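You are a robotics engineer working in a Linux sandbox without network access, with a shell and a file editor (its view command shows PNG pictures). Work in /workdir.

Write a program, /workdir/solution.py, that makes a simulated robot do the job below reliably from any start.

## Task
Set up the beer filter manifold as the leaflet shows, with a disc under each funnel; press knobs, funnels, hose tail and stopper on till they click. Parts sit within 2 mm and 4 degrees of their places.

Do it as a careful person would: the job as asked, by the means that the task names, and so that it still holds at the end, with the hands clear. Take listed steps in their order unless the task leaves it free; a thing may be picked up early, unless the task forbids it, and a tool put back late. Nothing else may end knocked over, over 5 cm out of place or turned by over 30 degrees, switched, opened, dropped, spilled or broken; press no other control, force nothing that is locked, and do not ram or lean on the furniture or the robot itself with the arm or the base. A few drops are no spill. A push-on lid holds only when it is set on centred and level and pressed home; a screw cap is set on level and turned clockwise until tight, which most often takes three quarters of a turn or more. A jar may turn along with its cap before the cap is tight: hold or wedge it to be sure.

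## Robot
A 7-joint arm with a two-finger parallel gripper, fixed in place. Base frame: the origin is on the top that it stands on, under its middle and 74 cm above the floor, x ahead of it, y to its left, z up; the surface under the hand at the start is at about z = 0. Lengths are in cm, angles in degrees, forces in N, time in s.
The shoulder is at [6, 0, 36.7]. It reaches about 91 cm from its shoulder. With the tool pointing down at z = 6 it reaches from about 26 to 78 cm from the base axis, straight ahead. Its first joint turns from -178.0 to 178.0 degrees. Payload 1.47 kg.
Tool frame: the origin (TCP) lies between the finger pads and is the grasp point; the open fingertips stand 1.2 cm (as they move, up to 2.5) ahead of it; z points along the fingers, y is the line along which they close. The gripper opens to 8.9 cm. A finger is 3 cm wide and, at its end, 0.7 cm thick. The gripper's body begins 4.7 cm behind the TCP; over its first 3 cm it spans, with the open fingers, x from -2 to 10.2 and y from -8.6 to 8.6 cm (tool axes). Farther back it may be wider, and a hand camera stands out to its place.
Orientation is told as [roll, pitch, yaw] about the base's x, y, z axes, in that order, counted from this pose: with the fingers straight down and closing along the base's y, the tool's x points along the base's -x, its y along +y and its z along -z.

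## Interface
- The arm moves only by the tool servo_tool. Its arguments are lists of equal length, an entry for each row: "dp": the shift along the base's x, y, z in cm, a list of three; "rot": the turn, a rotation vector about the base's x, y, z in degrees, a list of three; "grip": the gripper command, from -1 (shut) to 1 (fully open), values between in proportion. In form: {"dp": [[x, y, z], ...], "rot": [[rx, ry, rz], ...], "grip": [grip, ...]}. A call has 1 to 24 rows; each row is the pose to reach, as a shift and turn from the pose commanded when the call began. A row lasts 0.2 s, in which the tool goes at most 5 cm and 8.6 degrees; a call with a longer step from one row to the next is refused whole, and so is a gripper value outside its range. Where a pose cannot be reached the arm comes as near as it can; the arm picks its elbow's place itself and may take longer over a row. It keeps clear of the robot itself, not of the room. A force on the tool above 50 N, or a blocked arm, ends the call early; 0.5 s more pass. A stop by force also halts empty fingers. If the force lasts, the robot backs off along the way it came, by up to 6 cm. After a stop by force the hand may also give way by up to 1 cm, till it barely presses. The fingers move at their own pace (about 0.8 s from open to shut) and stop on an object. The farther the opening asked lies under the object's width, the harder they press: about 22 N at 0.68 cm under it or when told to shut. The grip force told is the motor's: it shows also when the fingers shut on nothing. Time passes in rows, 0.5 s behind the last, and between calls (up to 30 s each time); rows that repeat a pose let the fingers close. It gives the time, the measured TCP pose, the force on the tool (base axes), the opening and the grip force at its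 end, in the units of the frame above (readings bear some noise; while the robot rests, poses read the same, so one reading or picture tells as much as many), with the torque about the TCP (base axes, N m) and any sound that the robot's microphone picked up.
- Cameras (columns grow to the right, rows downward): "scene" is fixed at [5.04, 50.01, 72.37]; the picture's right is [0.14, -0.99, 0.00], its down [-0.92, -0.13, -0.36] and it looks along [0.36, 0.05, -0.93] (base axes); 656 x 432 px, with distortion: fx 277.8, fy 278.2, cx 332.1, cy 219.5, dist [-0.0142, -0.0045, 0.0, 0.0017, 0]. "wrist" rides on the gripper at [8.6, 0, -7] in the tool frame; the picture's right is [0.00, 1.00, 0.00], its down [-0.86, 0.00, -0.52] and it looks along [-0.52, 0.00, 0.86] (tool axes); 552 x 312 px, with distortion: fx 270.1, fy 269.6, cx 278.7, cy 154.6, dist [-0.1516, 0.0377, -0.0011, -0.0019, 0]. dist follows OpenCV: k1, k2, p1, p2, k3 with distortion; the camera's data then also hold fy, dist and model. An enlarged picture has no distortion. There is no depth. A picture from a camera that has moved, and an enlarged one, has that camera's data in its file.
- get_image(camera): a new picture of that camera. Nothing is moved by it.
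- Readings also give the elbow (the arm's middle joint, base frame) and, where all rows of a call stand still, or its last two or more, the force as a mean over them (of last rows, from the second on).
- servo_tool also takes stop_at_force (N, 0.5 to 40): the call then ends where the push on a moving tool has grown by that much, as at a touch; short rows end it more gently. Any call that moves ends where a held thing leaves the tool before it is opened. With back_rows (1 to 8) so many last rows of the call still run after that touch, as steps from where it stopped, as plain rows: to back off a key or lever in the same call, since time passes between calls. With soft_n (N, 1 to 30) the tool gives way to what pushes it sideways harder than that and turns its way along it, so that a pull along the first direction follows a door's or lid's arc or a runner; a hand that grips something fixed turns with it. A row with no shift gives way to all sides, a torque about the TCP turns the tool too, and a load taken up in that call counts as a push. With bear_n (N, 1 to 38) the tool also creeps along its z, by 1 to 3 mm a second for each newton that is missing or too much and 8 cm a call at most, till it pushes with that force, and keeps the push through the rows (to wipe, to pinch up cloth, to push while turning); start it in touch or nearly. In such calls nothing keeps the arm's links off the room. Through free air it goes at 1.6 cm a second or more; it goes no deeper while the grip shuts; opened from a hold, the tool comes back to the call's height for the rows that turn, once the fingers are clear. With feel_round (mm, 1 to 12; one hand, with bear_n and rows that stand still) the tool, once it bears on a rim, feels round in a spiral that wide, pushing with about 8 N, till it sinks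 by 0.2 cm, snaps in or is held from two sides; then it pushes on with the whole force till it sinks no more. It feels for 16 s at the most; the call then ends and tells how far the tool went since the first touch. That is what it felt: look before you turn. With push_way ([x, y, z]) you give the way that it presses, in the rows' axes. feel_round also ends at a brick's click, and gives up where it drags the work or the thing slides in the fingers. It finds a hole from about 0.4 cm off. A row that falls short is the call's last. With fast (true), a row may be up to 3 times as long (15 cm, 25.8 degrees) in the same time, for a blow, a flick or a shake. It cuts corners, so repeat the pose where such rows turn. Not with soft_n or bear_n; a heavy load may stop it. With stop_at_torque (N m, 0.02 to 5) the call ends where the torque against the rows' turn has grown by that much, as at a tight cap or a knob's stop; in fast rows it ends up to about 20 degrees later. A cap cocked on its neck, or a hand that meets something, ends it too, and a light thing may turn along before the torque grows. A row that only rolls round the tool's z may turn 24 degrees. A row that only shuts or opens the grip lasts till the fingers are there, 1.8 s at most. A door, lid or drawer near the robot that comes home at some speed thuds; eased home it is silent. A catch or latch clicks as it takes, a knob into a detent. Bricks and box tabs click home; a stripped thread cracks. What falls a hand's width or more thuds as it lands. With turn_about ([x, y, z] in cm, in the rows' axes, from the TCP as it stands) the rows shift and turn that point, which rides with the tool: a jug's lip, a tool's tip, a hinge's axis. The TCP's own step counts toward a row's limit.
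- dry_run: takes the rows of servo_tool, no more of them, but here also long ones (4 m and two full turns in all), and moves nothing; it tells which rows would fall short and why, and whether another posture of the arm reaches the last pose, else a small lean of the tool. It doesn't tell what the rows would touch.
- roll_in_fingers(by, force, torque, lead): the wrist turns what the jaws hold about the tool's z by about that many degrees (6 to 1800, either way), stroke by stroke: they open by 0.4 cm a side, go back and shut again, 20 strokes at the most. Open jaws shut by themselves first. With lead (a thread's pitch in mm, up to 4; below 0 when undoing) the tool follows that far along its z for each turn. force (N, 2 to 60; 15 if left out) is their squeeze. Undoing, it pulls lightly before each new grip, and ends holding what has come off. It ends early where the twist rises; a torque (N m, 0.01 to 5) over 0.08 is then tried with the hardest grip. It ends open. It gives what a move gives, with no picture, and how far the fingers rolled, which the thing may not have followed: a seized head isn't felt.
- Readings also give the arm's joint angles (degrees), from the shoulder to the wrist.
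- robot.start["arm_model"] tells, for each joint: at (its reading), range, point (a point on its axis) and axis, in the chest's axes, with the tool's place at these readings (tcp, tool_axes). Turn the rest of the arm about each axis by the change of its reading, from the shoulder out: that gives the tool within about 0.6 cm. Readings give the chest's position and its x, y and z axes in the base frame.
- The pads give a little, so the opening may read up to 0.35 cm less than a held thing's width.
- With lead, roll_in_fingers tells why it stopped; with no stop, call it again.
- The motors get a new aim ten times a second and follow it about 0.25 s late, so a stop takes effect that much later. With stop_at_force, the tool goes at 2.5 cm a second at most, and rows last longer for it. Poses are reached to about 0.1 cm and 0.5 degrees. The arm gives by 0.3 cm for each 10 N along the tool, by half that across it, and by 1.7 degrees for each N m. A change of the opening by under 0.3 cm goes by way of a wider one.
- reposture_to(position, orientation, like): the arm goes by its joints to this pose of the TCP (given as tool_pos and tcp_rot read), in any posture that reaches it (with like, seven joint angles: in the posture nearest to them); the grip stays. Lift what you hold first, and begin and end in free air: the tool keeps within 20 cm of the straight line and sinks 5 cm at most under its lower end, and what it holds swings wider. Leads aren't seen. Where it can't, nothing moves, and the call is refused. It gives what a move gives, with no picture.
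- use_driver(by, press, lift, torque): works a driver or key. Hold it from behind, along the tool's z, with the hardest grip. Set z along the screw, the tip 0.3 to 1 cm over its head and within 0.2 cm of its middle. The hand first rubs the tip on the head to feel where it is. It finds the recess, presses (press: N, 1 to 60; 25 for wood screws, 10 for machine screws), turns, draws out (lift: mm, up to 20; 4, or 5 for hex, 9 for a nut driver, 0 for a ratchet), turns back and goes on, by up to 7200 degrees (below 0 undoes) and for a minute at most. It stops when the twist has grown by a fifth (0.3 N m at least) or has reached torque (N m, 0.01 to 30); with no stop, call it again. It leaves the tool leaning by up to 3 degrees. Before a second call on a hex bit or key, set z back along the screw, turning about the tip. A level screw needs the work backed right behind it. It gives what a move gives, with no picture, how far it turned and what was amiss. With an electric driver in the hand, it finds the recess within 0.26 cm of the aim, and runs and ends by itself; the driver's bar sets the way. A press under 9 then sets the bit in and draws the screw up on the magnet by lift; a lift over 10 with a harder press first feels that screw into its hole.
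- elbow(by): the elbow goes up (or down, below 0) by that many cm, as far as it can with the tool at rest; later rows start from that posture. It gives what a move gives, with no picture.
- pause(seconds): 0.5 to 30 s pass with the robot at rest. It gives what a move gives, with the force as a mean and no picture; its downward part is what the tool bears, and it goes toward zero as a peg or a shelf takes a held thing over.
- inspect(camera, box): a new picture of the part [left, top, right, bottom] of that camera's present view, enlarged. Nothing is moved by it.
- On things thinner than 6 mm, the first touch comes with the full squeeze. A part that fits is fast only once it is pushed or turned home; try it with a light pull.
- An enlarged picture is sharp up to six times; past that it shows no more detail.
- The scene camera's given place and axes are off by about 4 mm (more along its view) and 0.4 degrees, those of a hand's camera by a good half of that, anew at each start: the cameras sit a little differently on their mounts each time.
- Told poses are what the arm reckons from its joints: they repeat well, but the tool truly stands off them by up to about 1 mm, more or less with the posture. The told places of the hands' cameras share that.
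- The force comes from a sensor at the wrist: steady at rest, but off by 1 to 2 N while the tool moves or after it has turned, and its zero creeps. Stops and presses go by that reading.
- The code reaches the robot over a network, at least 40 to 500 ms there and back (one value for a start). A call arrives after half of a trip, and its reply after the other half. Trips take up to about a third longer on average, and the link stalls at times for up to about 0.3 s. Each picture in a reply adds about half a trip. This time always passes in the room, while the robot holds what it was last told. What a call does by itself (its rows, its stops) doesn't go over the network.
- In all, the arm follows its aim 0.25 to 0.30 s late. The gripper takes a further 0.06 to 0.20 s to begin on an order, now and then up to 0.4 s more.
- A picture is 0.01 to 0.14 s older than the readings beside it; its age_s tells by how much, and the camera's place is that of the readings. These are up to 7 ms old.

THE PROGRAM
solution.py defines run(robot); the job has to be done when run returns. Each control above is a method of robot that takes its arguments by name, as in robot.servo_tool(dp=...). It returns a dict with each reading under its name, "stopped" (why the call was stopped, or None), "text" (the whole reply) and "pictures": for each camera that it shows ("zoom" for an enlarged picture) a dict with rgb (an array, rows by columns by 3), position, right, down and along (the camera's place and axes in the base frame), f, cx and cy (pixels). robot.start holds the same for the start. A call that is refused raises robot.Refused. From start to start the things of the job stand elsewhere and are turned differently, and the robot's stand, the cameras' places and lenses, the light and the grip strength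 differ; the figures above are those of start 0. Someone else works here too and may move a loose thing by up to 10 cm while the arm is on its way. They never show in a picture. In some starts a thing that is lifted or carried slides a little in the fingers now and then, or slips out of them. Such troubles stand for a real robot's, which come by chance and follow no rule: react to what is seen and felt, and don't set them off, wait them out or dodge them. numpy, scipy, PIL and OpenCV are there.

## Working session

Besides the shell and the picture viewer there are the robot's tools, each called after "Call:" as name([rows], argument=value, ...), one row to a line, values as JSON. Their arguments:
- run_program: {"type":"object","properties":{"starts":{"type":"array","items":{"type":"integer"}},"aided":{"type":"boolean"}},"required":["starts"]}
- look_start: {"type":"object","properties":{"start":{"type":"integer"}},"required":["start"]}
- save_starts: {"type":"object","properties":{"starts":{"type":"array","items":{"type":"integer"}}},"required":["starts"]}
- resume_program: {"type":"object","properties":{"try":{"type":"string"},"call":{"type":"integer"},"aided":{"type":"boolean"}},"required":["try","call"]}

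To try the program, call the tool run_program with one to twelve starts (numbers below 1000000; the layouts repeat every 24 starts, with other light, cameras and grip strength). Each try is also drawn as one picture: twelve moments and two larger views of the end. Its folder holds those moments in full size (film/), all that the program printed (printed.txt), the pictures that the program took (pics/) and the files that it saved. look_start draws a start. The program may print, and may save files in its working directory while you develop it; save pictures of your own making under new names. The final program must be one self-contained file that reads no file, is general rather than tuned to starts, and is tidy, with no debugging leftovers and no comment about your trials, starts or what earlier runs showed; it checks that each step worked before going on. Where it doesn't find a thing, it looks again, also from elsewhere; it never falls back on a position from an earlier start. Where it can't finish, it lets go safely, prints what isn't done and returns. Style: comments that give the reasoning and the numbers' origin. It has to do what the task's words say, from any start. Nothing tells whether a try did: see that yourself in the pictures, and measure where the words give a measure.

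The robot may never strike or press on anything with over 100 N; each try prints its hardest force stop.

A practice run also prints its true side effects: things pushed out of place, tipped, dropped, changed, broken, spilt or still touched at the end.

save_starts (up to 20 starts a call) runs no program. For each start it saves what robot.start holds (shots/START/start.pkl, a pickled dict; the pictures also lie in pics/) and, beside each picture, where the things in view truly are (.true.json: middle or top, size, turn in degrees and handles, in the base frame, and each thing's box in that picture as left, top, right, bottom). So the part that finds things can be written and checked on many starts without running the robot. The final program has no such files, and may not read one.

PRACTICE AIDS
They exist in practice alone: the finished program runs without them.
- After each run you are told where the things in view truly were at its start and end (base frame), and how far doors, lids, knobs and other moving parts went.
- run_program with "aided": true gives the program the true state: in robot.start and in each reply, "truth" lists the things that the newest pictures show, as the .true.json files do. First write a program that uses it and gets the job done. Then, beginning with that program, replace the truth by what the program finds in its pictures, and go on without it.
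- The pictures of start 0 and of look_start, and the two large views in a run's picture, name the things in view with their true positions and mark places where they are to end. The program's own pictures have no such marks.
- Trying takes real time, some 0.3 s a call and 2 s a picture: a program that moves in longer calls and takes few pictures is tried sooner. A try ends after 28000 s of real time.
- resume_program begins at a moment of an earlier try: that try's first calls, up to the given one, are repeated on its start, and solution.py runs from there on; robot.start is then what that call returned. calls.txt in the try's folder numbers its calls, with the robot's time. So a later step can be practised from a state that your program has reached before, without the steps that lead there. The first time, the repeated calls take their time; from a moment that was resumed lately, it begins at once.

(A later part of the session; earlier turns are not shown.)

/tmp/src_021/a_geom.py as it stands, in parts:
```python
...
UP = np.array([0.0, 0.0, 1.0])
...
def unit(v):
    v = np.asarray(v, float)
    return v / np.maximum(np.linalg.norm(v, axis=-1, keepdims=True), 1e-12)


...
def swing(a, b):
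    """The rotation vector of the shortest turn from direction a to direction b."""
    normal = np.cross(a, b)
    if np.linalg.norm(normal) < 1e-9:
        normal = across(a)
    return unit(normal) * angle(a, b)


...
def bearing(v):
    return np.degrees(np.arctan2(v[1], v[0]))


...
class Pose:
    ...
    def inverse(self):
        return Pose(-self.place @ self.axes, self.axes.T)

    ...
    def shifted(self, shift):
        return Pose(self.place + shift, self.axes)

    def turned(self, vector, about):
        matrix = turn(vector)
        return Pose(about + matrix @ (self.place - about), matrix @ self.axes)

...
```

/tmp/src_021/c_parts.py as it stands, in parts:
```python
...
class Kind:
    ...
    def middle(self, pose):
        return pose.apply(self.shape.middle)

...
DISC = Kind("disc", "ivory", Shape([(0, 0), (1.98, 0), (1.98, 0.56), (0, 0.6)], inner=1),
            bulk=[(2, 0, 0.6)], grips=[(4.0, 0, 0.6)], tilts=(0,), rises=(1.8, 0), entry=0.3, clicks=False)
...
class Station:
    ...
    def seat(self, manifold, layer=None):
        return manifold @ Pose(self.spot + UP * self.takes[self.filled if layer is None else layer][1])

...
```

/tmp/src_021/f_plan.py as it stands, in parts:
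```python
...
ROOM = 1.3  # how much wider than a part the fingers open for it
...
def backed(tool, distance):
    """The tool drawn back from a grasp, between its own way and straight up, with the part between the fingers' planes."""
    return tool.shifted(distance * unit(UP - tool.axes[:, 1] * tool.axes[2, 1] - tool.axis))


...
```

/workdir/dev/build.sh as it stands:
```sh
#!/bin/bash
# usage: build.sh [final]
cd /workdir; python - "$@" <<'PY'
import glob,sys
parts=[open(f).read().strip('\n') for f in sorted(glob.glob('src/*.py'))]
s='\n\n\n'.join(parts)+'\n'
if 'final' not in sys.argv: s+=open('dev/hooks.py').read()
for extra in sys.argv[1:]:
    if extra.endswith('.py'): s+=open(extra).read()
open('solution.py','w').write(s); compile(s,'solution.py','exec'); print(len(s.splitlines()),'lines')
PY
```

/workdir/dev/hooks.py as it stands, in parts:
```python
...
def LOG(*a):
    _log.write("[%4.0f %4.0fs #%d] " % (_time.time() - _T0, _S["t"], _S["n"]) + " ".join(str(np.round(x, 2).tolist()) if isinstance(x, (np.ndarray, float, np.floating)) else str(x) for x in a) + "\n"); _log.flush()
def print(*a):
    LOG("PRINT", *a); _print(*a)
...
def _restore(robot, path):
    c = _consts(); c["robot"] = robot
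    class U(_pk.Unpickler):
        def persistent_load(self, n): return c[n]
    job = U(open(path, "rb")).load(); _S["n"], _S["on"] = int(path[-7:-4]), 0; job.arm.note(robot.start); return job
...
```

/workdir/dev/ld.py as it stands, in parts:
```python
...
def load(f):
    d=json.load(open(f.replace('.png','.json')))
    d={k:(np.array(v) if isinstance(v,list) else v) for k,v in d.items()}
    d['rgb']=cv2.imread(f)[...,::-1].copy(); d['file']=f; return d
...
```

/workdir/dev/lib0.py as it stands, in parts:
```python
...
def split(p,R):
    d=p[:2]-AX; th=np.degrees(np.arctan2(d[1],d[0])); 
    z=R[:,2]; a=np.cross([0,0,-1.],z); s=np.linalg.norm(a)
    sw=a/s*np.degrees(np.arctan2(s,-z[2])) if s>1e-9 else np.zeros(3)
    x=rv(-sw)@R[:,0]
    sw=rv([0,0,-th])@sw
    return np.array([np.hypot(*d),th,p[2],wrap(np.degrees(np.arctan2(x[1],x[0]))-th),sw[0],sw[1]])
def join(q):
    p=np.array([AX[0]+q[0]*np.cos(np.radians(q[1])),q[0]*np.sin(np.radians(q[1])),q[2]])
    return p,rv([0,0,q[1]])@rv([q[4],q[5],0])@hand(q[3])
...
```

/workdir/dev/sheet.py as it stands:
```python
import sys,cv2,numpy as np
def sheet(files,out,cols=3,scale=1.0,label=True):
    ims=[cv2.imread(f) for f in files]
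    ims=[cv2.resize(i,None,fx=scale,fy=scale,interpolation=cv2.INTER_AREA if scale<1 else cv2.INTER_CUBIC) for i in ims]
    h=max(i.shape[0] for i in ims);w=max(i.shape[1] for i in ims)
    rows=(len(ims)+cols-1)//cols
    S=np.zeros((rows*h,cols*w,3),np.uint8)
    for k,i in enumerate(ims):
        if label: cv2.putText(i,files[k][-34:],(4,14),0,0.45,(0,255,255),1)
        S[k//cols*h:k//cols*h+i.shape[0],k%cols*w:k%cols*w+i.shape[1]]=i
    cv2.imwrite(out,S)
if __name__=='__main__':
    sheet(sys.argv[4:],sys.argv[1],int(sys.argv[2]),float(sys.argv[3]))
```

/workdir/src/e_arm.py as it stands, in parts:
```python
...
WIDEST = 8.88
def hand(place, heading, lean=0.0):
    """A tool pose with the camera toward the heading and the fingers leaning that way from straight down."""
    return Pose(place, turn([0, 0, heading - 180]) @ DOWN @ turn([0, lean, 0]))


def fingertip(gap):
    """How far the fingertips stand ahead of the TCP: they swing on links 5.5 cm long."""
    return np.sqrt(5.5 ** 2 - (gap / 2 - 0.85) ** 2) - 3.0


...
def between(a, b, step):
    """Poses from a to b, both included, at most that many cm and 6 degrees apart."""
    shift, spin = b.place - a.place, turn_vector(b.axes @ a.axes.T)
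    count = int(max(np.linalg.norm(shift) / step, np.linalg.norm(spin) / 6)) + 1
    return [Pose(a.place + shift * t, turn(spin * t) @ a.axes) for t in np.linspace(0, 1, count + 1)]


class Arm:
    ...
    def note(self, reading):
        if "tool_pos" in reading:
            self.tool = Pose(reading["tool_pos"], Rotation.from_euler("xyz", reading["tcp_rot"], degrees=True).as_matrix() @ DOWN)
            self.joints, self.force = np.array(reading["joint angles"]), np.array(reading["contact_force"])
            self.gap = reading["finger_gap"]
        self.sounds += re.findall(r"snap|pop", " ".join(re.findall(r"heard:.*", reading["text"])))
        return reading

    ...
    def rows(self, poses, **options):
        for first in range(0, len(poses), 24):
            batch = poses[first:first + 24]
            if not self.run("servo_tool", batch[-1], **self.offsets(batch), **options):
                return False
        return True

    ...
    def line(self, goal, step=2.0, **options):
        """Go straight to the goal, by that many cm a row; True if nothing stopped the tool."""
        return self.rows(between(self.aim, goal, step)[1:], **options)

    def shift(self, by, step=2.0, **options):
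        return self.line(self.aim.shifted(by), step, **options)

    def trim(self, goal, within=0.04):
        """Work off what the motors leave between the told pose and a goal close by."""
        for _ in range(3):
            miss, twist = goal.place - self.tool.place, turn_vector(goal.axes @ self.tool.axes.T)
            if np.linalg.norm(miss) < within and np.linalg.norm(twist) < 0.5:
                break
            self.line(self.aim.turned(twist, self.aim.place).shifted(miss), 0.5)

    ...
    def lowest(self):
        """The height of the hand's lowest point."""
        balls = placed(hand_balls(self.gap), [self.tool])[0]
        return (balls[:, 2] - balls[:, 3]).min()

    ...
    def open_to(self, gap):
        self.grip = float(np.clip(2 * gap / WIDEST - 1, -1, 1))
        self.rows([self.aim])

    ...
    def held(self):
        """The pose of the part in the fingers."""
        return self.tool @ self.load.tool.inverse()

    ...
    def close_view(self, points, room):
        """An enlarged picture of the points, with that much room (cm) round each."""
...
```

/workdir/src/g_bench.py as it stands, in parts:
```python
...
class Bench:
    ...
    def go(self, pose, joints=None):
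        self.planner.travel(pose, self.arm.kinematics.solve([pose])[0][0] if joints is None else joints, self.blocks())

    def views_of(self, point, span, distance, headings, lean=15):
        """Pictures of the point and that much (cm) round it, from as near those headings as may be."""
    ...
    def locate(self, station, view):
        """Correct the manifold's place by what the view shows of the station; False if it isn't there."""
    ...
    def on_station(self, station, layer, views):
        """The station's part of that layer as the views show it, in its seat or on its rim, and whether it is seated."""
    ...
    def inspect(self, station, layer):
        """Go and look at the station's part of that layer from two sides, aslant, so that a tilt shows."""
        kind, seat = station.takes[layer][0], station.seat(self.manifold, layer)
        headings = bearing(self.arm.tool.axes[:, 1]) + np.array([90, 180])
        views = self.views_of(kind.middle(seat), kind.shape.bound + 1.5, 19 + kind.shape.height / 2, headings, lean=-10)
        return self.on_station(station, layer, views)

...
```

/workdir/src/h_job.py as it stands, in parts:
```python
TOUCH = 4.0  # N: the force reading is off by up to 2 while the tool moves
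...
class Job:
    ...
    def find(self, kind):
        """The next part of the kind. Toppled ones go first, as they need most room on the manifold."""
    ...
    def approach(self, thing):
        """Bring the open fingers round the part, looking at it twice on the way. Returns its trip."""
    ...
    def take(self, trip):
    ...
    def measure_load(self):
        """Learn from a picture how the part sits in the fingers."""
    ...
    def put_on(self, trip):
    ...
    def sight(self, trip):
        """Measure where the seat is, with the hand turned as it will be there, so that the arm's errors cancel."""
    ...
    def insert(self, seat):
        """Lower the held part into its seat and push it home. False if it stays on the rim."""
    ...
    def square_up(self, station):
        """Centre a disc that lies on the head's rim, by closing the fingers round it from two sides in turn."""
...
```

```bash
cd /workdir && ls runs/023_start10 | head -80 | tr '\n' ' '; echo; sed -n 1,6p runs/023_start10/calls.txt | cut -c1-300; grep -n "" runs/023_start10/calls.txt | sed -n 255,300p | cut -c1-200
```

```text
calls.txt film film.png log.txt m077_lookknob.jpg m080_lookknob.jpg m091_seat.jpg m094_loadknob.jpg m100_checkknob.jpg m105_lookknob.jpg m108_lookknob.jpg m116_seat.jpg m119_loadknob.jpg m125_checkknob.jpg m130_lookknob.jpg m133_lookknob.jpg m141_seat.jpg m144_loadknob.jpg m150_checkknob.jpg m155_looktail.jpg m158_looktail.jpg m168_seat.jpg m171_loadtail.jpg m180_checktail.jpg m185_lookpper.jpg m188_lookpper.jpg m201_seat.jpg m204_loadpper.jpg m210_checkpper.jpg m216_lookhead.jpg m219_lookhead.jpg m233_seat.jpg m236_loadhead.jpg m242_checkhead.jpg m247_lookhead.jpg m252_lookhead.jpg m255_lookhead.jpg m266_seat.jpg m269_loadhead.jpg m278_checkhead.jpg m283_lookhead.jpg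 m286_lookhead.jpg m299_seat.jpg m302_loadhead.jpg m308_checkhead.jpg m312_lookdisc.jpg m315_lookdisc.jpg m325_belowhead.jpg m325_seat.jpg m328_loaddisc.jpg m337_checkdisc.jpg m343_checkdisc.jpg m367_checkdisc.jpg m371_lookdisc.jpg m374_lookdisc.jpg m396_lookdisc.jpg m399_lookdisc.jpg m407_belowhead.jpg m407_seat.jpg m410_loaddisc.jpg m419_checkdisc.jpg m424_lookdisc.jpg m427_lookdisc.jpg m436_belowhead.jpg m436_seat.jpg m439_loaddisc.jpg m445_checkdisc.jpg m450_lookdisc.jpg m453_lookdisc.jpg m461_belowhead.jpg m461_seat.jpg m464_loaddisc.jpg m471_checkdisc.jpg m475_looknnel.jpg m478_looknnel.jpg m487_belowdisc.jpg m487_seat.jpg m490_loadnnel.jpg m497_checknnel.jpg m503_looknnel.jpg 
1 1.2 s servo_tool
2 4.5 s reposture_to
3 7.7 s reposture_to
4 8.8 s pause
5 8.9 s inspect
6 9.0 s inspect
255:255 342.6 s inspect
256:256 342.8 s dry_run
257:257 345.6 s servo_tool
258:258 346.4 s servo_tool
259:259 347.2 s servo_tool
260:260 348.0 s servo_tool
261:261 349.7 s servo_tool
262:262 352.9 s servo_tool
263:263 354.6 s reposture_to
264:264 356.0 s reposture_to
265:265 357.2 s pause
266:266 357.3 s inspect
267:267 358.8 s reposture_to
268:268 359.9 s pause
269:269 359.9 s inspect
270:270 360.1 s dry_run
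271:271 362.1 s servo_tool
272:272 362.9 s servo_tool
273:273 363.7 s servo_tool
274:274 364.5 s servo_tool
275:275 369.7 s servo_tool
276:276 370.9 s servo_tool
277:277 372.9 s servo_tool
278:278 373.0 s inspect
279:279 374.4 s servo_tool
280:280 376.0 s reposture_to
281:281 377.9 s reposture_to
282:282 379.0 s pause
283:283 379.0 s inspect
284:284 379.2 s dry_run
285:285 383.0 s servo_tool
286:286 383.1 s inspect
287:287 383.3 s dry_run
288:288 386.1 s servo_tool
289:289 386.9 s servo_tool
290:290 387.7 s servo_tool
291:291 388.5 s servo_tool
292:292 390.2 s servo_tool
293:293 393.4 s servo_tool
294:294 394.5 s reposture_to
295:295 396.8 s reposture_to
296:296 398.4 s reposture_to
297:297 399.6 s reposture_to
298:298 400.6 s pause
299:299 400.7 s inspect
300:300 402.9 s reposture_to
```

```bash
cd /workdir && cat src/a_geom.py | sed -n 1,178p | head -120; grep -n "def tint" -A32 src/b_view.py; for s in 9 10 11 29; do grep -m1 "PLAN disc" runs/023_start$s/log.txt | cut -c1-30; done
```

```text
import contextlib
import itertools
import re

import cv2
import numpy as np
from scipy.spatial.distance import cdist
from scipy.spatial.transform import Rotation

UP = np.array([0.0, 0.0, 1.0])
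SHOULDER = np.array([6.0, 0.0, 0.0])  # the foot of the first joint's axis


def unit(v):
    v = np.asarray(v, float)
    return v / np.maximum(np.linalg.norm(v, axis=-1, keepdims=True), 1e-12)


def turn(vector):
    """The matrix of a rotation vector in degrees."""
    return Rotation.from_rotvec(np.asarray(vector, float), degrees=True).as_matrix()


def turn_vector(matrix):
    return Rotation.from_matrix(matrix).as_rotvec(degrees=True)


def swing(a, b):
    """The rotation vector of the shortest turn from direction a to direction b."""
    normal = np.cross(a, b)
    if np.linalg.norm(normal) < 1e-9:
        normal = across(a)
    return unit(normal) * angle(a, b)


def angle(a, b):
    return np.degrees(np.arctan2(np.linalg.norm(np.cross(a, b)), np.dot(a, b)))


def across(axis):
    """Some unit vector at right angles to the axis."""
    return unit(np.cross(axis, np.eye(3)[np.argmin(np.abs(axis))]))


def wrap(degrees):
    return (degrees + 180.0) % 360.0 - 180.0


def bearing(v):
    return np.degrees(np.arctan2(v[1], v[0]))


def level(degrees):
    """The level unit vector with that bearing."""
    return np.array([np.cos(np.radians(degrees)), np.sin(np.radians(degrees)), 0.0])


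def apart(a, b):
    """The distance between two points as seen from above."""
    return np.hypot(a[0] - b[0], a[1] - b[1])


class Pose:
    """A rigid motion: the place and the axes (columns) of one frame in another."""

    def __init__(self, place=(0.0, 0.0, 0.0), axes=np.eye(3)):
        self.place, self.axes = np.array(place, float), np.array(axes, float)

    def __matmul__(self, other):
        return Pose(self.apply(other.place), self.axes @ other.axes)

    def inverse(self):
        return Pose(-self.place @ self.axes, self.axes.T)

    def apply(self, points):
        return np.asarray(points, float) @ self.axes.T + self.place

    def local(self, points):
        return (np.asarray(points, float) - self.place) @ self.axes

    def shifted(self, shift):
        return Pose(self.place + shift, self.axes)

    def turned(self, vector, about):
        matrix = turn(vector)
        return Pose(about + matrix @ (self.place - about), matrix @ self.axes)

    @property
    def axis(self):
        return self.axes[:, 2]


def standing(foot, axis=UP):
    """The pose of a round part from the middle of its foot and its axis."""
    return Pose(foot, turn(swing(UP, axis)))


class Shape:
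    """A solid of revolution, given by its half section: (radius, height) corners, counterclockwise.

    Unseen are the corners that make no edge in a picture. Inner is the weight of an edge with the solid on
    both of its sides, which may not show at all.
    """

    CELL = 0.02

    def __init__(self, section, unseen=(), inner=0.25):
        self.section, self.inner = np.array(section, float), inner
        self.radius, self.height = self.section.max(0)
        self.bottom = self.section[:, 1].min()
        self.middle = np.array([0.0, 0.0, (self.bottom + self.height) / 2])
        self.bound = np.hypot(self.radius, (self.height - self.bottom) / 2)
        self.rims = [i for i, (r, _) in enumerate(self.section) if r > 0 and i not in unseen]
        cells = (self.section - [0, self.bottom]) / self.CELL + [0, 1]
        size = np.ceil(cells.max(0)).astype(int) + 3
        solid = np.zeros(size[::-1], np.uint8)
        cv2.fillPoly(solid, [np.round(cells * 16).astype(np.int32)], 1, shift=4)
        # Worn down by two cells, so that a point on the surface does not hide itself.
        self.solid = cv2.erode(solid, np.ones((5, 5), np.uint8)).astype(bool)
        self.known = {}
42:    def tint(self, colour):
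43-        """1 where the picture has that colour, else 0. The table counts as neutral grey."""
44-        if colour not in self.tints:
45-            rgb = cv2.GaussianBlur(self.rgb, (0, 0), 0.8) / self.rig.cast
46-            hue, saturation, value = cv2.split(cv2.cvtColor(rgb, cv2.COLOR_RGB2HSV))
47-            middle, spread, least, most = COLOURS[colour]
48-            fits = (np.abs(wrap(hue - middle)) <= spread) & (saturation >= least) & (saturation <= most)
49-            if colour in ("black", "ivory", "pale"):
50-                small = cv2.resize(np.clip(value, 0, 255).astype(np.uint8), None, fx=1 / 8, fy=1 / 8, interpolation=cv2.INTER_AREA)
51-                around = cv2.resize(cv2.medianBlur(small, 19), value.shape[::-1])
52-                fits &= value < 0.75 * around if colour == "black" else value > 1.15 * around
53-            self.tints[colour] = (fits & (self.valid > 0)).astype(np.float32)
54-        return self.tints[colour]
55-
56-    def pixels(self, points):
57-        seen = self.camera.local(points)
58-        return seen[..., :2] / np.maximum(seen[..., 2:], 0.1) * self.f + self.centre
59-
60-    def rays(self, pixels):
61-        flat = (np.asarray(pixels, float) - self.centre) / self.f
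62-        return np.concatenate([flat, np.ones_like(flat[..., :1])], -1) @ self.camera.axes.T
63-
64-    def at_height(self, pixels, z):
65-        rays = self.rays(pixels)
66-        return self.camera.place + rays * (z - self.camera.place[2]) / np.minimum(rays[..., 2:], -1e-3)
67-
68-    def scale(self, point):
69-        """Pixels to the centimetre at that point."""
70-        return self.f / max(self.camera.local(point)[2], 1.0)
71-
72-    def shows(self, points):
73-        return sample(self.valid, self.pixels(points)) > 200
74-
[ 374  432s #328] PLAN disc [3
[ 356  415s #308] PLAN disc [2
[ 389  460s #326] PLAN disc [3
[ 372  440s #308] PLAN disc [3
```

```bash
cd /workdir && sed -n 1,75p src/b_view.py; python dev/sheet.py /tmp/s1.jpg 4 0.6 runs/023_start9/m350_loaddisc.jpg runs/023_start9/m412_loaddisc.jpg runs/023_start10/m328_loaddisc.jpg runs/023_start29/m330_loaddisc.jpg runs/023_start9/m359_checkdisc.jpg runs/023_start9/m421_checkdisc.jpg runs/023_start10/m337_checkdisc.jpg runs/023_start29/m336_checkdisc.jpg
```

```text
# Hue, its spread, and the least and most saturation, read from pictures balanced on the table.
COLOURS = {"green": (128, 30, 0.25, 1), "red": (2, 14, 0.4, 1), "blue": (217, 20, 0.35, 1), "amber": (33, 12, 0.22, 0.7),
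           "cream": (40, 25, 0.085, 0.2), "ivory": (40, 30, 0.07, 0.22), "shaded ivory": (40, 30, 0.07, 0.22),
           "pale": (50, 50, 0.035, 0.11), "steel": (0, 180, 0, 0.1), "black": (0, 180, 0, 0.3)}


class Rig:
    """What is learnt about the hand's camera: how it truly sits against its told place, and its colour cast."""

    def __init__(self):
        self.error, self.cast = Pose(), np.ones(3, np.float32)


class View:
    """An enlarged (and so undistorted) picture, with its camera's told pose and its edge field."""

    def __init__(self, picture, told, rig, screens=()):
        self.picture, self.told, self.rig, self.screens, self.tints = picture, told, rig, list(screens), {}
        self.f, self.centre, rgb = picture["f"], np.array([picture["cx"], picture["cy"]]), np.ascontiguousarray(picture["rgb"])
        # A picture is pure black where it reaches beyond what the camera sees.
        self.valid = cv2.dilate(255 * (rgb.max(2) > 0).astype(np.uint8), np.ones((3, 3), np.uint8))
        self.valid = cv2.erode(self.valid, np.ones((11, 11), np.uint8), borderValue=0)
        self.rgb = cv2.GaussianBlur(rgb.astype(np.float32), (0, 0), 0.9)
        self.slopes = [cv2.Sobel(self.rgb, cv2.CV_32F, *order, scale=1 / 8) for order in ((1, 0), (0, 1))]
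        # Most of a picture is bare table, so the lower slopes measure the grain.
        self.grain = max(np.percentile(np.linalg.norm(self.slopes[0], axis=2)[self.valid > 0], 35), 0.25)
        self.field = edge_field(*self.slopes, self.grain) * (self.valid > 0)[..., None]

    @property
    def camera(self):
        return self.told @ self.rig.error

    def reduced(self, point, scale):
        """The same view with no more than about that many pixels to the centimetre at the point."""
        factor = scale / self.scale(point)
        if factor > 0.7:
            return self
        cx, cy = (self.centre + 0.5) * factor - 0.5
        rgb = cv2.resize(self.picture["rgb"], None, fx=factor, fy=factor, interpolation=cv2.INTER_AREA)
        return View(dict(self.picture, rgb=rgb, f=self.f * factor, cx=cx, cy=cy), self.told, self.rig, self.screens)

    def tint(self, colour):
        """1 where the picture has that colour, else 0. The table counts as neutral grey."""
        if colour not in self.tints:
            rgb = cv2.GaussianBlur(self.rgb, (0, 0), 0.8) / self.rig.cast
            hue, saturation, value = cv2.split(cv2.cvtColor(rgb, cv2.COLOR_RGB2HSV))
            middle, spread, least, most = COLOURS[colour]
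            fits = (np.abs(wrap(hue - middle)) <= spread) & (saturation >= least) & (saturation <= most)
            if colour in ("black", "ivory", "pale"):
                small = cv2.resize(np.clip(value, 0, 255).astype(np.uint8), None, fx=1 / 8, fy=1 / 8, interpolation=cv2.INTER_AREA)
                around = cv2.resize(cv2.medianBlur(small, 19), value.shape[::-1])
                fits &= value < 0.75 * around if colour == "black" else value > 1.15 * around
            self.tints[colour] = (fits & (self.valid > 0)).astype(np.float32)
        return self.tints[colour]

    def pixels(self, points):
        seen = self.camera.local(points)
        return seen[..., :2] / np.maximum(seen[..., 2:], 0.1) * self.f + self.centre

    def rays(self, pixels):
        flat = (np.asarray(pixels, float) - self.centre) / self.f
        return np.concatenate([flat, np.ones_like(flat[..., :1])], -1) @ self.camera.axes.T

    def at_height(self, pixels, z):
        rays = self.rays(pixels)
        return self.camera.place + rays * (z - self.camera.place[2]) / np.minimum(rays[..., 2:], -1e-3)

    def scale(self, point):
        """Pixels to the centimetre at that point."""
        return self.f / max(self.camera.local(point)[2], 1.0)

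    def shows(self, points):
        return sample(self.valid, self.pixels(points)) > 200

    def sees(self, points, screens=()):
```

View /tmp/s1.jpg

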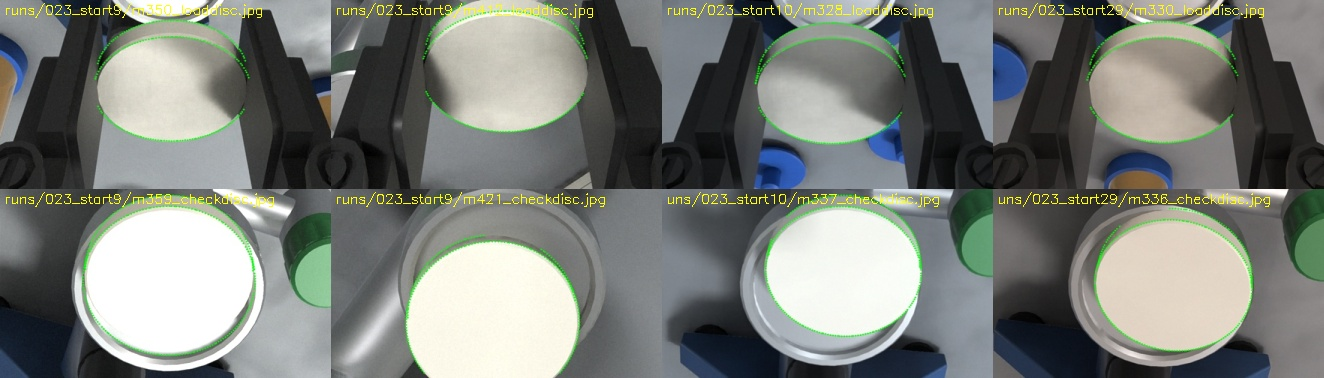

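```bash
cd /workdir && python - <<'E'
import cv2,glob,numpy as np
for f in ['runs/023_start9/pics/','runs/023_start10/pics/']:
    import os
    print(sorted(os.listdir(f))[:6], len(os.listdir(f)))
E
cat > dev/x6.py <<'E'
_VAR = open("/workdir/dev/variant.txt").read().split()
open("/workdir/dev/variant.txt", "w").write(" ".join(_VAR[1:]))
_RUN, _V = _VAR[0].split(":")
def _release(job, width):
    arm = job.arm; arm.load = None
    if "s" in _V:      # slow ramp
        gaps = np.linspace(3.4, 4.3, 12)
        r = arm.note(arm.robot.servo_tool(dp=[[0, 0, 0]] * 12, rot=[[0, 0, 0]] * 12, grip=list(2 * gaps / WIDEST - 1)))
        arm.grip = 2 * 4.3 / WIDEST - 1; LOG("   ramp gap", arm.gap, r["t"])
    if "t" in _V:
        arm.open_to(4.25); LOG("   gap", arm.gap)
    arm.open_to(width + ROOM)
    arm.line(backed(arm.aim, 7), 1.0)
def experiment(robot):
    job = _restore(robot, "/workdir/runs/%s.pkl" % _RUN); arm, bench = job.arm, job.bench
    LOG("VARIANT", _V)
    for n in range(3):
        trip = job.approach(job.find(DISC)); job.take(trip); station = trip.station
        job.sight(trip); seat = station.seat(bench.manifold)
        bench.go(trip.place.arrival.shifted((seat.place - trip.goal.place) * [1, 1, 0]), trip.place.joints)
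        before = arm.held(); job.measure_load()
        if "n" in _V:
            h = arm.held(); arm.load.tool = h.turned(swing(h.axis, before.axis), DISC.middle(h)).inverse() @ arm.tool
        job.insert(seat); ax = arm.tool.axes
        LOG("   horizontal", ((arm.held().place - seat.place) * [1, 1, 0]) @ ax, "tips", arm.lowest(), "gap", arm.gap)
        _release(job, 4.0)
        view = arm.close_view(DISC.middle(seat), DISC.shape.bound + 0.8)
        t, ok = bench.on_station(station, station.filled, [view])
        LOG("RESULT", _V, ok, ((t.middle - seat.place) * [1, 1, 0]) @ ax, "tilt", t.tilt)
        station.filled += 1
E
echo "023_start10/state308:0 023_start10/state308:nt 023_start10/state308:ns" > dev/variant.txt; dev/build.sh dev/x6.py
```

```text
['000_scene.json', '000_scene.png', '000_wrist.json', '000_wrist.png', '006_zoom.json', '006_zoom.png'] 264
['000_scene.json', '000_scene.png', '000_wrist.json', '000_wrist.png', '006_zoom.json', '006_zoom.png'] 276
1860 lines
```

Call:
resume_program(try="023_start10", call=308)

```text
start 10: the program ran to its end; ended at 539 s after 90 calls; force stops 0; side effects: none; picture: runs/024_start10/film.png
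truly, at the start (base frame, cm): filter manifold middle [31.7, 2.4, 4.1], turned -91.0 degrees; filter head middle [44.9, -41.7, 2.7], turned -111.0 degrees; sintered disc middle [26.6, -24.7, 2.1], turned -74.0 degrees; funnel lid middle [24.8, 32.5, 1.4], turned -100.0 degrees; filter head middle [12.6, -26.1, 3.7], turned -64.0 degrees; sintered disc middle [28.9, -32.3, 2.1], turned -74.0 degrees; funnel lid middle [45.4, 18.7, 1.4], turned -127.0 degrees; filter head middle [11.9, -43.5, 2.7], turned -136.0 degrees; sintered disc middle [31.1, -40.0, 2.1], turned -74.0 degrees; funnel lid middle [35.4, 37.7, 1.4], turned -86.0 degrees; filter funnel middle [45.3, 6.5, 3.4], turned 21.0 degrees; valve knob middle [17.8, 30.6, 1.0], turned -109.0 degrees; filter funnel middle [18.9, 23.5, 3.4], turned -48.0 degrees; valve knob middle [23.9, 41.3, 1.0], turned -117.0 degrees; filter funnel middle [11.8, 47.7, 3.4], turned -142.0 degrees; valve knob middle [42.3, 44.5, 1.0], turned 175.0 degrees
truly, at the end (base frame, cm): filter manifold middle [31.6, 2.5, 4.1], turned -91.0 degrees; filter head middle [31.9, 2.4, 8.3], turned -84.0 degrees; sintered disc middle [32.1, 11.9, 10.9], turned -9.0 degrees; funnel lid middle [24.8, 32.5, 1.4], turned -100.0 degrees; filter head middle [32.0, 12.0, 8.3], turned -101.0 degrees; sintered disc middle [31.9, 2.4, 10.9], turned -13.0 degrees; funnel lid middle [45.4, 18.7, 1.4], turned -127.0 degrees; filter head middle [31.8, -7.0, 8.3], turned -101.0 degrees; sintered disc middle [31.8, -7.1, 10.9], turned -17.0 degrees; funnel lid middle [35.4, 37.7, 1.4], turned -86.0 degrees; filter funnel middle [45.3, 6.5, 3.4], turned 21.0 degrees; valve knob middle [26.7, 12.0, 5.8], turned -38.0 degrees; filter funnel middle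 [19.0, 16.3, 3.4], turned -54.0 degrees; valve knob middle [26.6, 2.5, 5.8], turned 143.0 degrees; filter funnel middle [11.8, 47.7, 3.4], turned -142.0 degrees; valve knob middle [26.5, -7.0, 5.8], turned 139.0 degrees
```

Call:
resume_program(try="023_start10", call=308)

```text
start 10: the program ran to its end; ended at 539 s after 92 calls; force stops 0; side effects: none; picture: runs/025_start10/film.png
truly, at the start (base frame, cm): filter manifold middle [31.7, 2.4, 4.1], turned -91.0 degrees; filter head middle [44.9, -41.7, 2.7], turned -111.0 degrees; sintered disc middle [26.6, -24.7, 2.1], turned -74.0 degrees; funnel lid middle [24.8, 32.5, 1.4], turned -100.0 degrees; filter head middle [12.6, -26.1, 3.7], turned -64.0 degrees; sintered disc middle [28.9, -32.3, 2.1], turned -74.0 degrees; funnel lid middle [45.4, 18.7, 1.4], turned -127.0 degrees; filter head middle [11.9, -43.5, 2.7], turned -136.0 degrees; sintered disc middle [31.1, -40.0, 2.1], turned -74.0 degrees; funnel lid middle [35.4, 37.7, 1.4], turned -86.0 degrees; filter funnel middle [45.3, 6.5, 3.4], turned 21.0 degrees; valve knob middle [17.8, 30.6, 1.0], turned -109.0 degrees; filter funnel middle [18.9, 23.5, 3.4], turned -48.0 degrees; valve knob middle [23.9, 41.3, 1.0], turned -117.0 degrees; filter funnel middle [11.8, 47.7, 3.4], turned -142.0 degrees; valve knob middle [42.3, 44.5, 1.0], turned 175.0 degrees
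truly, at the end (base frame, cm): filter manifold middle [31.6, 2.5, 4.1], turned -91.0 degrees; filter head middle [31.9, 2.4, 8.3], turned -84.0 degrees; sintered disc middle [32.0, 11.9, 10.9], turned 0.0 degrees; funnel lid middle [24.8, 32.5, 1.4], turned -100.0 degrees; filter head middle [32.0, 12.0, 8.3], turned -101.0 degrees; sintered disc middle [31.9, 2.4, 10.9], turned -20.0 degrees; funnel lid middle [45.4, 18.7, 1.4], turned -127.0 degrees; filter head middle [31.7, -7.1, 8.3], turned -101.0 degrees; sintered disc middle [31.8, -7.1, 10.9], turned 1.0 degrees; funnel lid middle [35.4, 37.7, 1.4], turned -86.0 degrees; filter funnel middle [45.3, 6.5, 3.4], turned 21.0 degrees; valve knob middle [26.7, 12.0, 5.8], turned -38.0 degrees; filter funnel middle [19.0, 16.3, 3.4], turned -54.0 degrees; valve knob middle [26.6, 2.5, 5.8], turned 143.0 degrees; filter funnel middle [11.8, 47.7, 3.4], turned -142.0 degrees; valve knob middle [26.5, -7.0, 5.8], turned 139.0 degrees
```

Call:
resume_program(try="023_start10", call=308)

```text
start 10: the program ran to its end; ended at 550 s after 93 calls; force stops 0; side effects: none; picture: runs/026_start10/film.png
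truly, at the start (base frame, cm): filter manifold middle [31.7, 2.4, 4.1], turned -91.0 degrees; filter head middle [44.9, -41.7, 2.7], turned -111.0 degrees; sintered disc middle [26.6, -24.7, 2.1], turned -74.0 degrees; funnel lid middle [24.8, 32.5, 1.4], turned -100.0 degrees; filter head middle [12.6, -26.1, 3.7], turned -64.0 degrees; sintered disc middle [28.9, -32.3, 2.1], turned -74.0 degrees; funnel lid middle [45.4, 18.7, 1.4], turned -127.0 degrees; filter head middle [11.9, -43.5, 2.7], turned -136.0 degrees; sintered disc middle [31.1, -40.0, 2.1], turned -74.0 degrees; funnel lid middle [35.4, 37.7, 1.4], turned -86.0 degrees; filter funnel middle [45.3, 6.5, 3.4], turned 21.0 degrees; valve knob middle [17.8, 30.6, 1.0], turned -109.0 degrees; filter funnel middle [18.9, 23.5, 3.4], turned -48.0 degrees; valve knob middle [23.9, 41.3, 1.0], turned -117.0 degrees; filter funnel middle [11.8, 47.7, 3.4], turned -142.0 degrees; valve knob middle [42.3, 44.5, 1.0], turned 175.0 degrees
truly, at the end (base frame, cm): filter manifold middle [31.6, 2.5, 4.1], turned -91.0 degrees; filter head middle [31.9, 2.4, 8.3], turned -84.0 degrees; sintered disc middle [32.0, 12.0, 10.9], turned 1.0 degrees; funnel lid middle [24.8, 32.5, 1.4], turned -100.0 degrees; filter head middle [32.0, 12.0, 8.3], turned -101.0 degrees; sintered disc middle [31.8, 2.4, 10.9], turned -19.0 degrees; funnel lid middle [45.4, 18.7, 1.4], turned -127.0 degrees; filter head middle [31.7, -7.1, 8.3], turned -101.0 degrees; sintered disc middle [31.7, -7.1, 10.9], turned -6.0 degrees; funnel lid middle [35.4, 37.7, 1.4], turned -86.0 degrees; filter funnel middle [45.3, 6.5, 3.4], turned 21.0 degrees; valve knob middle [26.7, 12.0, 5.8], turned -38.0 degrees; filter funnel middle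 [19.0, 16.3, 3.4], turned -54.0 degrees; valve knob middle [26.6, 2.5, 5.8], turned 143.0 degrees; filter funnel middle [11.8, 47.7, 3.4], turned -142.0 degrees; valve knob middle [26.5, -7.0, 5.8], turned 139.0 degrees
```

```bash
cd /workdir; for d in $(ls -d runs/02[4-9]*); do echo == $d; grep -E "VARIANT|load|horizontal|gap [0-9]|RESULT|Error|Trace" $d/log.txt | grep -v took | cut -c1-150; done
```

```text
== runs/024_start10
[ 273  415s #308] VARIANT 0
[ 290  442s #328]   load 0.75 d [-0.0, 0.01, -0.1] turn [-0.37, 2.46, -0.0]
[ 293  446s #331]    horizontal [0.02, -0.06, -0.0] tips 10.91 gap 3.92
[ 296  450s #334] RESULT 0 True [0.06, -0.05, -0.0] tilt 0.58
[ 327  485s #357]   load 0.65 d [0.0, 0.03, -0.02] turn [0.38, 0.57, 0.0]
[ 333  491s #363]    horizontal [-0.0, -0.03, -0.0] tips 10.91 gap 3.92
[ 336  495s #366] RESULT 0 True [0.07, -0.03, -0.0] tilt 0.67
[ 367  528s #388]   load 0.66 d [-0.0, 0.03, -0.02] turn [-0.11, 1.86, -0.0]
[ 373  535s #394]    horizontal [-0.0, 0.03, 0.0] tips 10.9 gap 3.92
[ 376  538s #397] RESULT 0 False [0.05, -0.08, -0.0] tilt 4.19
== runs/025_start10
[   0  415s #308] VARIANT nt
[  27  443s #329]   load 0.72 d [-0.0, 0.01, -0.14] turn [-0.73, 2.64, 0.0]
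[  32  450s #335]    horizontal [0.0, -0.02, 0.0] tips 10.93 gap 3.92
[  33  451s #336]    gap 4.28
[  35  454s #339] RESULT nt True [0.07, 0.05, 0.0] tilt 0.54
[  67  488s #362]   load 0.7 d [-0.0, 0.01, -0.15] turn [-0.28, 2.63, -0.0]
[  71  493s #366]    horizontal [-0.03, 0.01, -0.0] tips 10.9 gap 3.92
[  72  494s #367]    gap 4.28
[  74  497s #370] RESULT nt True [0.04, -0.03, 0.0] tilt 0.65
[ 100  528s #389]   load 0.72 d [0.0, 0.04, -0.02] turn [0.37, 1.57, 0.0]
[ 107  535s #395]    horizontal [0.04, -0.09, -0.0] tips 10.93 gap 3.92
[ 108  536s #396]    gap 4.25
[ 111  539s #399] RESULT nt True [-0.01, -0.03, -0.0] tilt 0.54
== runs/026_start10
[   1  415s #308] VARIANT ns
[  21  443s #331]   load 0.75 d [0.0, -0.04, -0.1] turn [-0.44, 2.14, 0.0]
[  25  450s #337]    horizontal [-0.03, 0.01, -0.0] tips 10.92 gap 3.92
[  28  453s #338]    ramp gap 4.25 453.0
[  30  456s #341] RESULT ns True [-0.11, 0.0, -0.0] tilt 0.97
[  60  490s #361]   load 0.7 d [0.0, -0.0, -0.07] turn [-0.58, 1.81, -0.0]
[  66  497s #367]    horizontal [0.11, -0.0, 0.0] tips 10.9 gap 3.92
[  69  500s #368]    ramp gap 4.33 500.5
[  71  504s #371] RESULT ns True [0.09, 0.0, 0.0] tilt 0.69
[  98  536s #390]   load 0.68 d [0.0, 0.02, 0.0] turn [-0.52, 1.92, -0.0]
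[ 104  543s #396]    horizontal [0.06, -0.08, 0.0] tips 10.92 gap 3.92
[ 110  547s #397]    ramp gap 4.28 546.9
[ 112  550s #400] RESULT ns True [0.03, 0.06, -0.0] tilt 0.23
```

```bash
cd /workdir && cat > dev/x7.py <<'E'
def experiment(robot):
    job = _restore(robot, "/workdir/runs/023_start10/state308.pkl"); arm, bench = job.arm, job.bench
    trip = job.approach(job.find(DISC)); job.take(trip); station = trip.station
    try: job.put_on(trip)
    except Setback: job.square_up(station)
    station.filled = 1; seat = station.seat(bench.manifold)
    tool = trip.place.tool; tool = tool.shifted((seat.place - tool.place) * [1, 1, 0]); tool = tool.shifted(UP * (10.95 + fingertip(4.0) - tool.place[2]))
    rng = np.random.default_rng(1); at = False
    for rep in range(3):
        for h, dx, slow in itertools.product((1.25, 0.6), (0, 0.1, 0.2), (0, 1)):
            if not at:
                arm.open_to(5.3); bench.go(tool.shifted(4 * UP), trip.place.joints)
            arm.line(tool, 1.0); arm.trim(tool); arm.open_to(0)
            if abs(arm.gap - 4) > 0.3: LOG("NO GRIP", arm.gap); return
            sign = rng.choice([-1, 1]); goal = tool.shifted(UP * (h - 0.05) + sign * dx * tool.axes[:, 0])
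            arm.line(goal, 0.5); arm.trim(goal, 0.03)
            if slow:
                gaps = np.linspace(3.4, 4.3, 12)
                arm.note(arm.robot.servo_tool(dp=[[0, 0, 0]] * 12, rot=[[0, 0, 0]] * 12, grip=list(2 * gaps / WIDEST - 1)))
            arm.open_to(5.3); arm.line(backed(tool, 8), 2.0)
            view = arm.close_view(DISC.middle(seat), DISC.shape.bound + 0.8)
            t, ok = bench.on_station(station, 1, [view]); at = True
            LOG("RESULT h", h, "dx", sign * dx, "slow", slow, ok, ((t.middle - seat.place) * [1, 1, 0]) @ tool.axes, "tilt", t.tilt, "score", t.score)
            for n in range(3):
                if ok: break
                at = False
                job.square_up(station); t, ok = bench.inspect(station, 1); LOG("AFTER", n, ok, t.score, t.tilt)
            if not ok: return
E
dev/build.sh dev/x7.py
```

```text
1858 lines
```

Call:
resume_program(try="023_start10", call=308)

```text
start 10: the program ran to its end; ended at 626 s after 165 calls; force stops 1, the hardest at 50 N; side effects: none; picture: runs/027_start10/film.png
truly, at the start (base frame, cm): filter manifold middle [31.7, 2.4, 4.1], turned -91.0 degrees; filter head middle [44.9, -41.7, 2.7], turned -111.0 degrees; sintered disc middle [26.6, -24.7, 2.1], turned -74.0 degrees; funnel lid middle [24.8, 32.5, 1.4], turned -100.0 degrees; filter head middle [12.6, -26.1, 3.7], turned -64.0 degrees; sintered disc middle [28.9, -32.3, 2.1], turned -74.0 degrees; funnel lid middle [45.4, 18.7, 1.4], turned -127.0 degrees; filter head middle [11.9, -43.5, 2.7], turned -136.0 degrees; sintered disc middle [31.1, -40.0, 2.1], turned -74.0 degrees; funnel lid middle [35.4, 37.7, 1.4], turned -86.0 degrees; filter funnel middle [45.3, 6.5, 3.4],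 turned 21.0 degrees; valve knob middle [17.8, 30.6, 1.0], turned -109.0 degrees; filter funnel middle [18.9, 23.5, 3.4], turned -48.0 degrees; valve knob middle [23.9, 41.3, 1.0], turned -117.0 degrees; filter funnel middle [11.8, 47.7, 3.4], turned -142.0 degrees; valve knob middle [42.3, 44.5, 1.0], turned 175.0 degrees
truly, at the end (base frame, cm): filter manifold middle [31.6, 2.5, 4.1], turned -91.0 degrees; filter head middle [31.8, 2.4, 8.3], turned -84.0 degrees; sintered disc middle [32.0, 11.9, 10.9], turned 9.0 degrees; funnel lid middle [24.8, 32.5, 1.4], turned -100.0 degrees; filter head middle [32.0, 11.9, 8.3], turned -101.0 degrees; funnel lid middle [45.4, 18.7, 1.4], turned -127.0 degrees; sintered disc middle [31.1, -40.0, 2.1], turned -74.0 degrees; funnel lid middle [35.4, 37.7, 1.4], turned -86.0 degrees; filter funnel middle [45.3, 6.5, 3.4], turned 21.0 degrees; valve knob middle [26.7, 12.0, 5.8], turned -38.0 degrees; filter funnel middle [19.0, 16.3, 3.4], turned -54.0 degrees; valve knob middle [26.6, 2.5, 5.8], turned 143.0 degrees; filter funnel middle [11.8, 47.7, 3.4], turned -142.0 degrees; end stopper middle [32.0, 18.0, 6.6], turned -115.0 degrees; manifold leaflet middle [61.9, 3.0, 13.3], turned -90.0 degrees; fitting holder middle [44.0, -27.0, 1.3], turned -90.0 degrees
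```

```bash
cd /workdir; d=$(ls -d runs/0* | tail -1); grep -E "RESULT|AFTER|NO GRIP|Error|Trace|STOP" $d/log.txt | cut -c18-150
```

```text
 RESULT h 1.25 dx 0 slow 0 True [0.01, 0.05, 0.0] tilt 0.66 score 0.99
 RESULT h 1.25 dx 0 slow 1 False [0.15, 0.42, -0.0] tilt 6.11 score 0.91
 AFTER 0 True 0.91 0.3
 RESULT h 1.25 dx 0.1 slow 0 True [-0.02, -0.01, 0.0] tilt 1.05 score 0.99
 RESULT h 1.25 dx 0.1 slow 1 False [-0.37, 0.67, 0.0] tilt 8.95 score 0.94
 AFTER 0 True 0.84 1.19
 RESULT h 1.25 dx -0.2 slow 0 True [-0.04, 0.05, 0.0] tilt 0.82 score 0.98
 RESULT h 1.25 dx -0.2 slow 1 True [0.08, 0.02, -0.0] tilt 0.63 score 0.91
     STOPPED stopped in row 1: the force on the tool passed its limit at 50 N (the readings are from after the stop); the commanded p
 NO GRIP 0.0
```

```bash
cd /workdir && d=$(ls -d runs/0* | tail -1); tail -8 $d/log.txt | cut -c1-700; tail -12 $d/calls.txt; cat $d/printed.txt | tail -3
```

```text
[ 103  591s #445] AFTER 0 True 0.84 1.19
[ 112  605s #456]   check disc True 0.98 dz -0.05 off 0.05 tilt 0.82 views 1
[ 112  605s #456] RESULT h 1.25 dx -0.2 slow 0 True [-0.04, 0.05, 0.0] tilt 0.82 score 0.98
[ 123  621s #469]   check disc True 0.91 dz 0.01 off 0.08 tilt 0.63 views 1
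[ 123  621s #469] RESULT h 1.25 dx -0.2 slow 1 True [0.08, 0.02, -0.0] tilt 0.63 score 0.91
[ 126  626s #472]     STOPPED stopped in row 1: the force on the tool passed its limit at 50 N (the readings are from after the stop); the commanded pose is now the measured one [32.23, 12.02, 13.62] [-1.2, 0.1, -0.5] 0.0
[ 126  626s #472] NO GRIP 0.0
[ 126  626s #472] END
462 611.9 s servo_tool
463 613.0 s servo_tool
464 613.9 s servo_tool
465 614.6 s servo_tool
466 615.5 s servo_tool
467 618.6 s servo_tool
468 619.9 s servo_tool
469 621.2 s servo_tool
470 621.3 s inspect
471 623.7 s servo_tool
472 624.5 s servo_tool
473 626.2 s servo_tool
```

```bash
cd /workdir && cat > dev/x7.py <<'E'
def experiment(robot):
    job = _restore(robot, "/workdir/runs/023_start10/state308.pkl"); arm, bench = job.arm, job.bench
    trip = job.approach(job.find(DISC)); job.take(trip); station = trip.station
    try: job.put_on(trip)
    except Setback: job.square_up(station)
    station.filled = 1; seat = station.seat(bench.manifold)
    tool = trip.place.tool; tool = tool.shifted((seat.place - tool.place) * [1, 1, 0]); tool = tool.shifted(UP * (10.9 + fingertip(4.0) - tool.place[2]))
    knob = bench.stations[0].seat(bench.manifold, 0).place; side = tool.shifted((knob - tool.place) * [1, 1, 0])
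    LOG("axes", unit(knob - seat.place) @ tool.axes)
    rng = np.random.default_rng(1); at = False
    for rep in range(REPS):
        for dx, var in CASES:
            arm.open_to(4.6)
            if not at: bench.go(tool.shifted(4 * UP), trip.place.joints)
            arm.line(tool.shifted(0.5 * UP), 1.5); arm.trim(tool.shifted(0.4 * UP)); arm.open_to(4.3); arm.shift(-0.6 * UP, 0.15, stop_at_force=3); arm.open_to(0)
            if abs(arm.gap - 4) > 0.3: LOG("NO GRIP", arm.gap); return
            # onto the knob, and take it deep
            arm.rows(between(arm.aim, tool.shifted(2 * UP), 1)[1:] + between(tool.shifted(2 * UP), side.shifted(2 * UP), 2)[1:] + between(side.shifted(2 * UP), side.shifted(-3.4 * UP), 2)[1:])
            arm.shift(-0.8 * UP, 0.1, stop_at_force=3); arm.open_to(5.0); arm.line(side.shifted(UP * (5.9 - 10.9)), 0.5); arm.trim(side.shifted(-5 * UP)); arm.open_to(0)
            if abs(arm.gap - 4) > 0.3: LOG("NO DEEP GRIP", arm.gap); return
            sign = rng.choice([-1, 1]); goal = tool.shifted(UP * 0.35 + sign * dx * tool.axes[:, 0])
            arm.rows(between(arm.aim, side.shifted(2 * UP), 1.5)[1:] + between(side.shifted(2 * UP), tool.shifted(2 * UP), 2)[1:] + between(tool.shifted(2 * UP), goal, 0.5)[1:])
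            arm.trim(goal)
            if "h" not in var: arm.shift(-0.8 * UP, 0.15, stop_at_force=TOUCH)
            else: arm.shift(-0.25 * UP, 0.15)
            if "s" in var:
                gaps = np.linspace(3.4, 4.3, 12)
                arm.note(arm.robot.servo_tool(dp=[[0, 0, 0]] * 12, rot=[[0, 0, 0]] * 12, grip=list(2 * gaps / WIDEST - 1)))
            if "t" in var: arm.open_to(4.22)
            arm.open_to(5.3); arm.line(backed(tool, 8), 2.0)
            view = arm.close_view(DISC.middle(seat), DISC.shape.bound + 0.8)
            t, ok = bench.on_station(station, 1, [view]); at = True
            LOG("RESULT", var, "dx", sign * dx, ok, ((t.middle - seat.place) * [1, 1, 0]) @ tool.axes, "tilt", t.tilt, "score", t.score)
            for n in range(3):
                if ok: break
                at = False
                job.square_up(station); t, ok = bench.inspect(station, 1); LOG("AFTER", n, ok, t.score, t.tilt)
            if not ok: return
REPS, CASES = 5, list(itertools.product((0, 0.08, 0.16), "qts"))
E
dev/build.sh dev/x7.py
```

```text
1869 lines
```

Call:
resume_program(try="023_start10", call=308)

```text
start 10: the program ran to its end; ended at 479 s after 46 calls; force stops 2, the hardest at 51 N; side effects: mf head1 is still touched; picture: runs/028_start10/film.png
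truly, at the start (base frame, cm): filter manifold middle [31.7, 2.4, 4.1], turned -91.0 degrees; filter head middle [44.9, -41.7, 2.7], turned -111.0 degrees; sintered disc middle [26.6, -24.7, 2.1], turned -74.0 degrees; funnel lid middle [24.8, 32.5, 1.4], turned -100.0 degrees; filter head middle [12.6, -26.1, 3.7], turned -64.0 degrees; sintered disc middle [28.9, -32.3, 2.1], turned -74.0 degrees; funnel lid middle [45.4, 18.7, 1.4], turned -127.0 degrees; filter head middle [11.9, -43.5, 2.7], turned -136.0 degrees; sintered disc middle [31.1, -40.0, 2.1], turned -74.0 degrees; funnel lid middle [35.4, 37.7, 1.4], turned -86.0 degrees; filter funnel middle [45.3, 6.5, 3.4], turned 21.0 degrees; valve knob middle [17.8, 30.6, 1.0], turned -109.0 degrees; filter funnel middle [18.9, 23.5, 3.4], turned -48.0 degrees; valve knob middle [23.9, 41.3, 1.0], turned -117.0 degrees; filter funnel middle [11.8, 47.7, 3.4], turned -142.0 degrees; valve knob middle [42.3, 44.5, 1.0], turned 175.0 degrees
truly, at the end (base frame, cm): filter manifold middle [31.4, 2.5, 4.4], turned -91.0 degrees; filter head middle [31.4, 2.5, 8.5], turned -84.0 degrees; sintered disc middle [24.4, 8.6, 0.3], turned 43.0 degrees; funnel lid middle [24.8, 32.5, 1.4], turned -100.0 degrees; filter head middle [31.4, 12.0, 8.6], turned -102.0 degrees; sintered disc middle [28.9, -32.3, 2.1], turned -74.0 degrees; funnel lid middle [45.4, 18.7, 1.4], turned -127.0 degrees; filter head middle [31.3, -7.0, 8.5], turned -101.0 degrees; sintered disc middle [31.1, -40.0, 2.1], turned -74.0 degrees; funnel lid middle [35.4, 37.7, 1.4], turned -86.0 degrees; filter funnel middle [45.3, 6.5, 3.4], turned 21.0 degrees; valve knob middle [26.4, 12.0, 5.8], turned -37.0 degrees; filter funnel middle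 [19.0, 16.3, 3.4], turned -54.0 degrees; valve knob middle [26.3, 2.5, 5.8], turned 143.0 degrees; filter funnel middle [11.8, 47.7, 3.4], turned -142.0 degrees; hose tail middle [31.2, -13.0, 7.7], turned 159.0 degrees
```

```bash
cd /workdir; d=$(ls -d runs/0* | tail -1); grep -E "axes|RESULT|AFTER|GRIP|Error|Trace|STOP" $d/log.txt | cut -c18-150
```

```text
 axes [-0.07, 0.67, 0.74]
     STOPPED stopped in row 9: the force on the tool passed its limit at 50 N (the readings are from after the stop); the commanded p
     STOPPED stopped in row 2: the force on the tool passed its limit at 51 N (the readings are from after the stop); the commanded p
 NO DEEP GRIP 3.4
```

```bash
cd /workdir && python - <<'E'
s=open('dev/x7.py').read()
s=s.replace('''    tool = trip.place.tool; tool = tool.shifted((seat.place - tool.place) * [1, 1, 0]); tool = tool.shifted(UP * (10.9 + fingertip(4.0) - tool.place[2]))
    knob = bench.stations[0].seat(bench.manifold, 0).place; side''','''    knob = bench.stations[0].seat(bench.manifold, 0).place
    heading = bearing(knob - seat.place) + 180
    bench.locate(station, bench.views_of(seat.place, 3.2, 16, [heading], 0)[0]); seat = station.seat(bench.manifold)
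    tool = hand([*seat.place[:2], 10.9 + fingertip(4.0)], heading); knob = bench.stations[0].seat(bench.manifold, 0).place
    side''').replace("bench.go(tool.shifted(4 * UP), trip.place.joints)","bench.go(tool.shifted(4 * UP))")
open('dev/x7.py','w').write(s)
E
dev/build.sh dev/x7.py
```

```text
1872 lines
```

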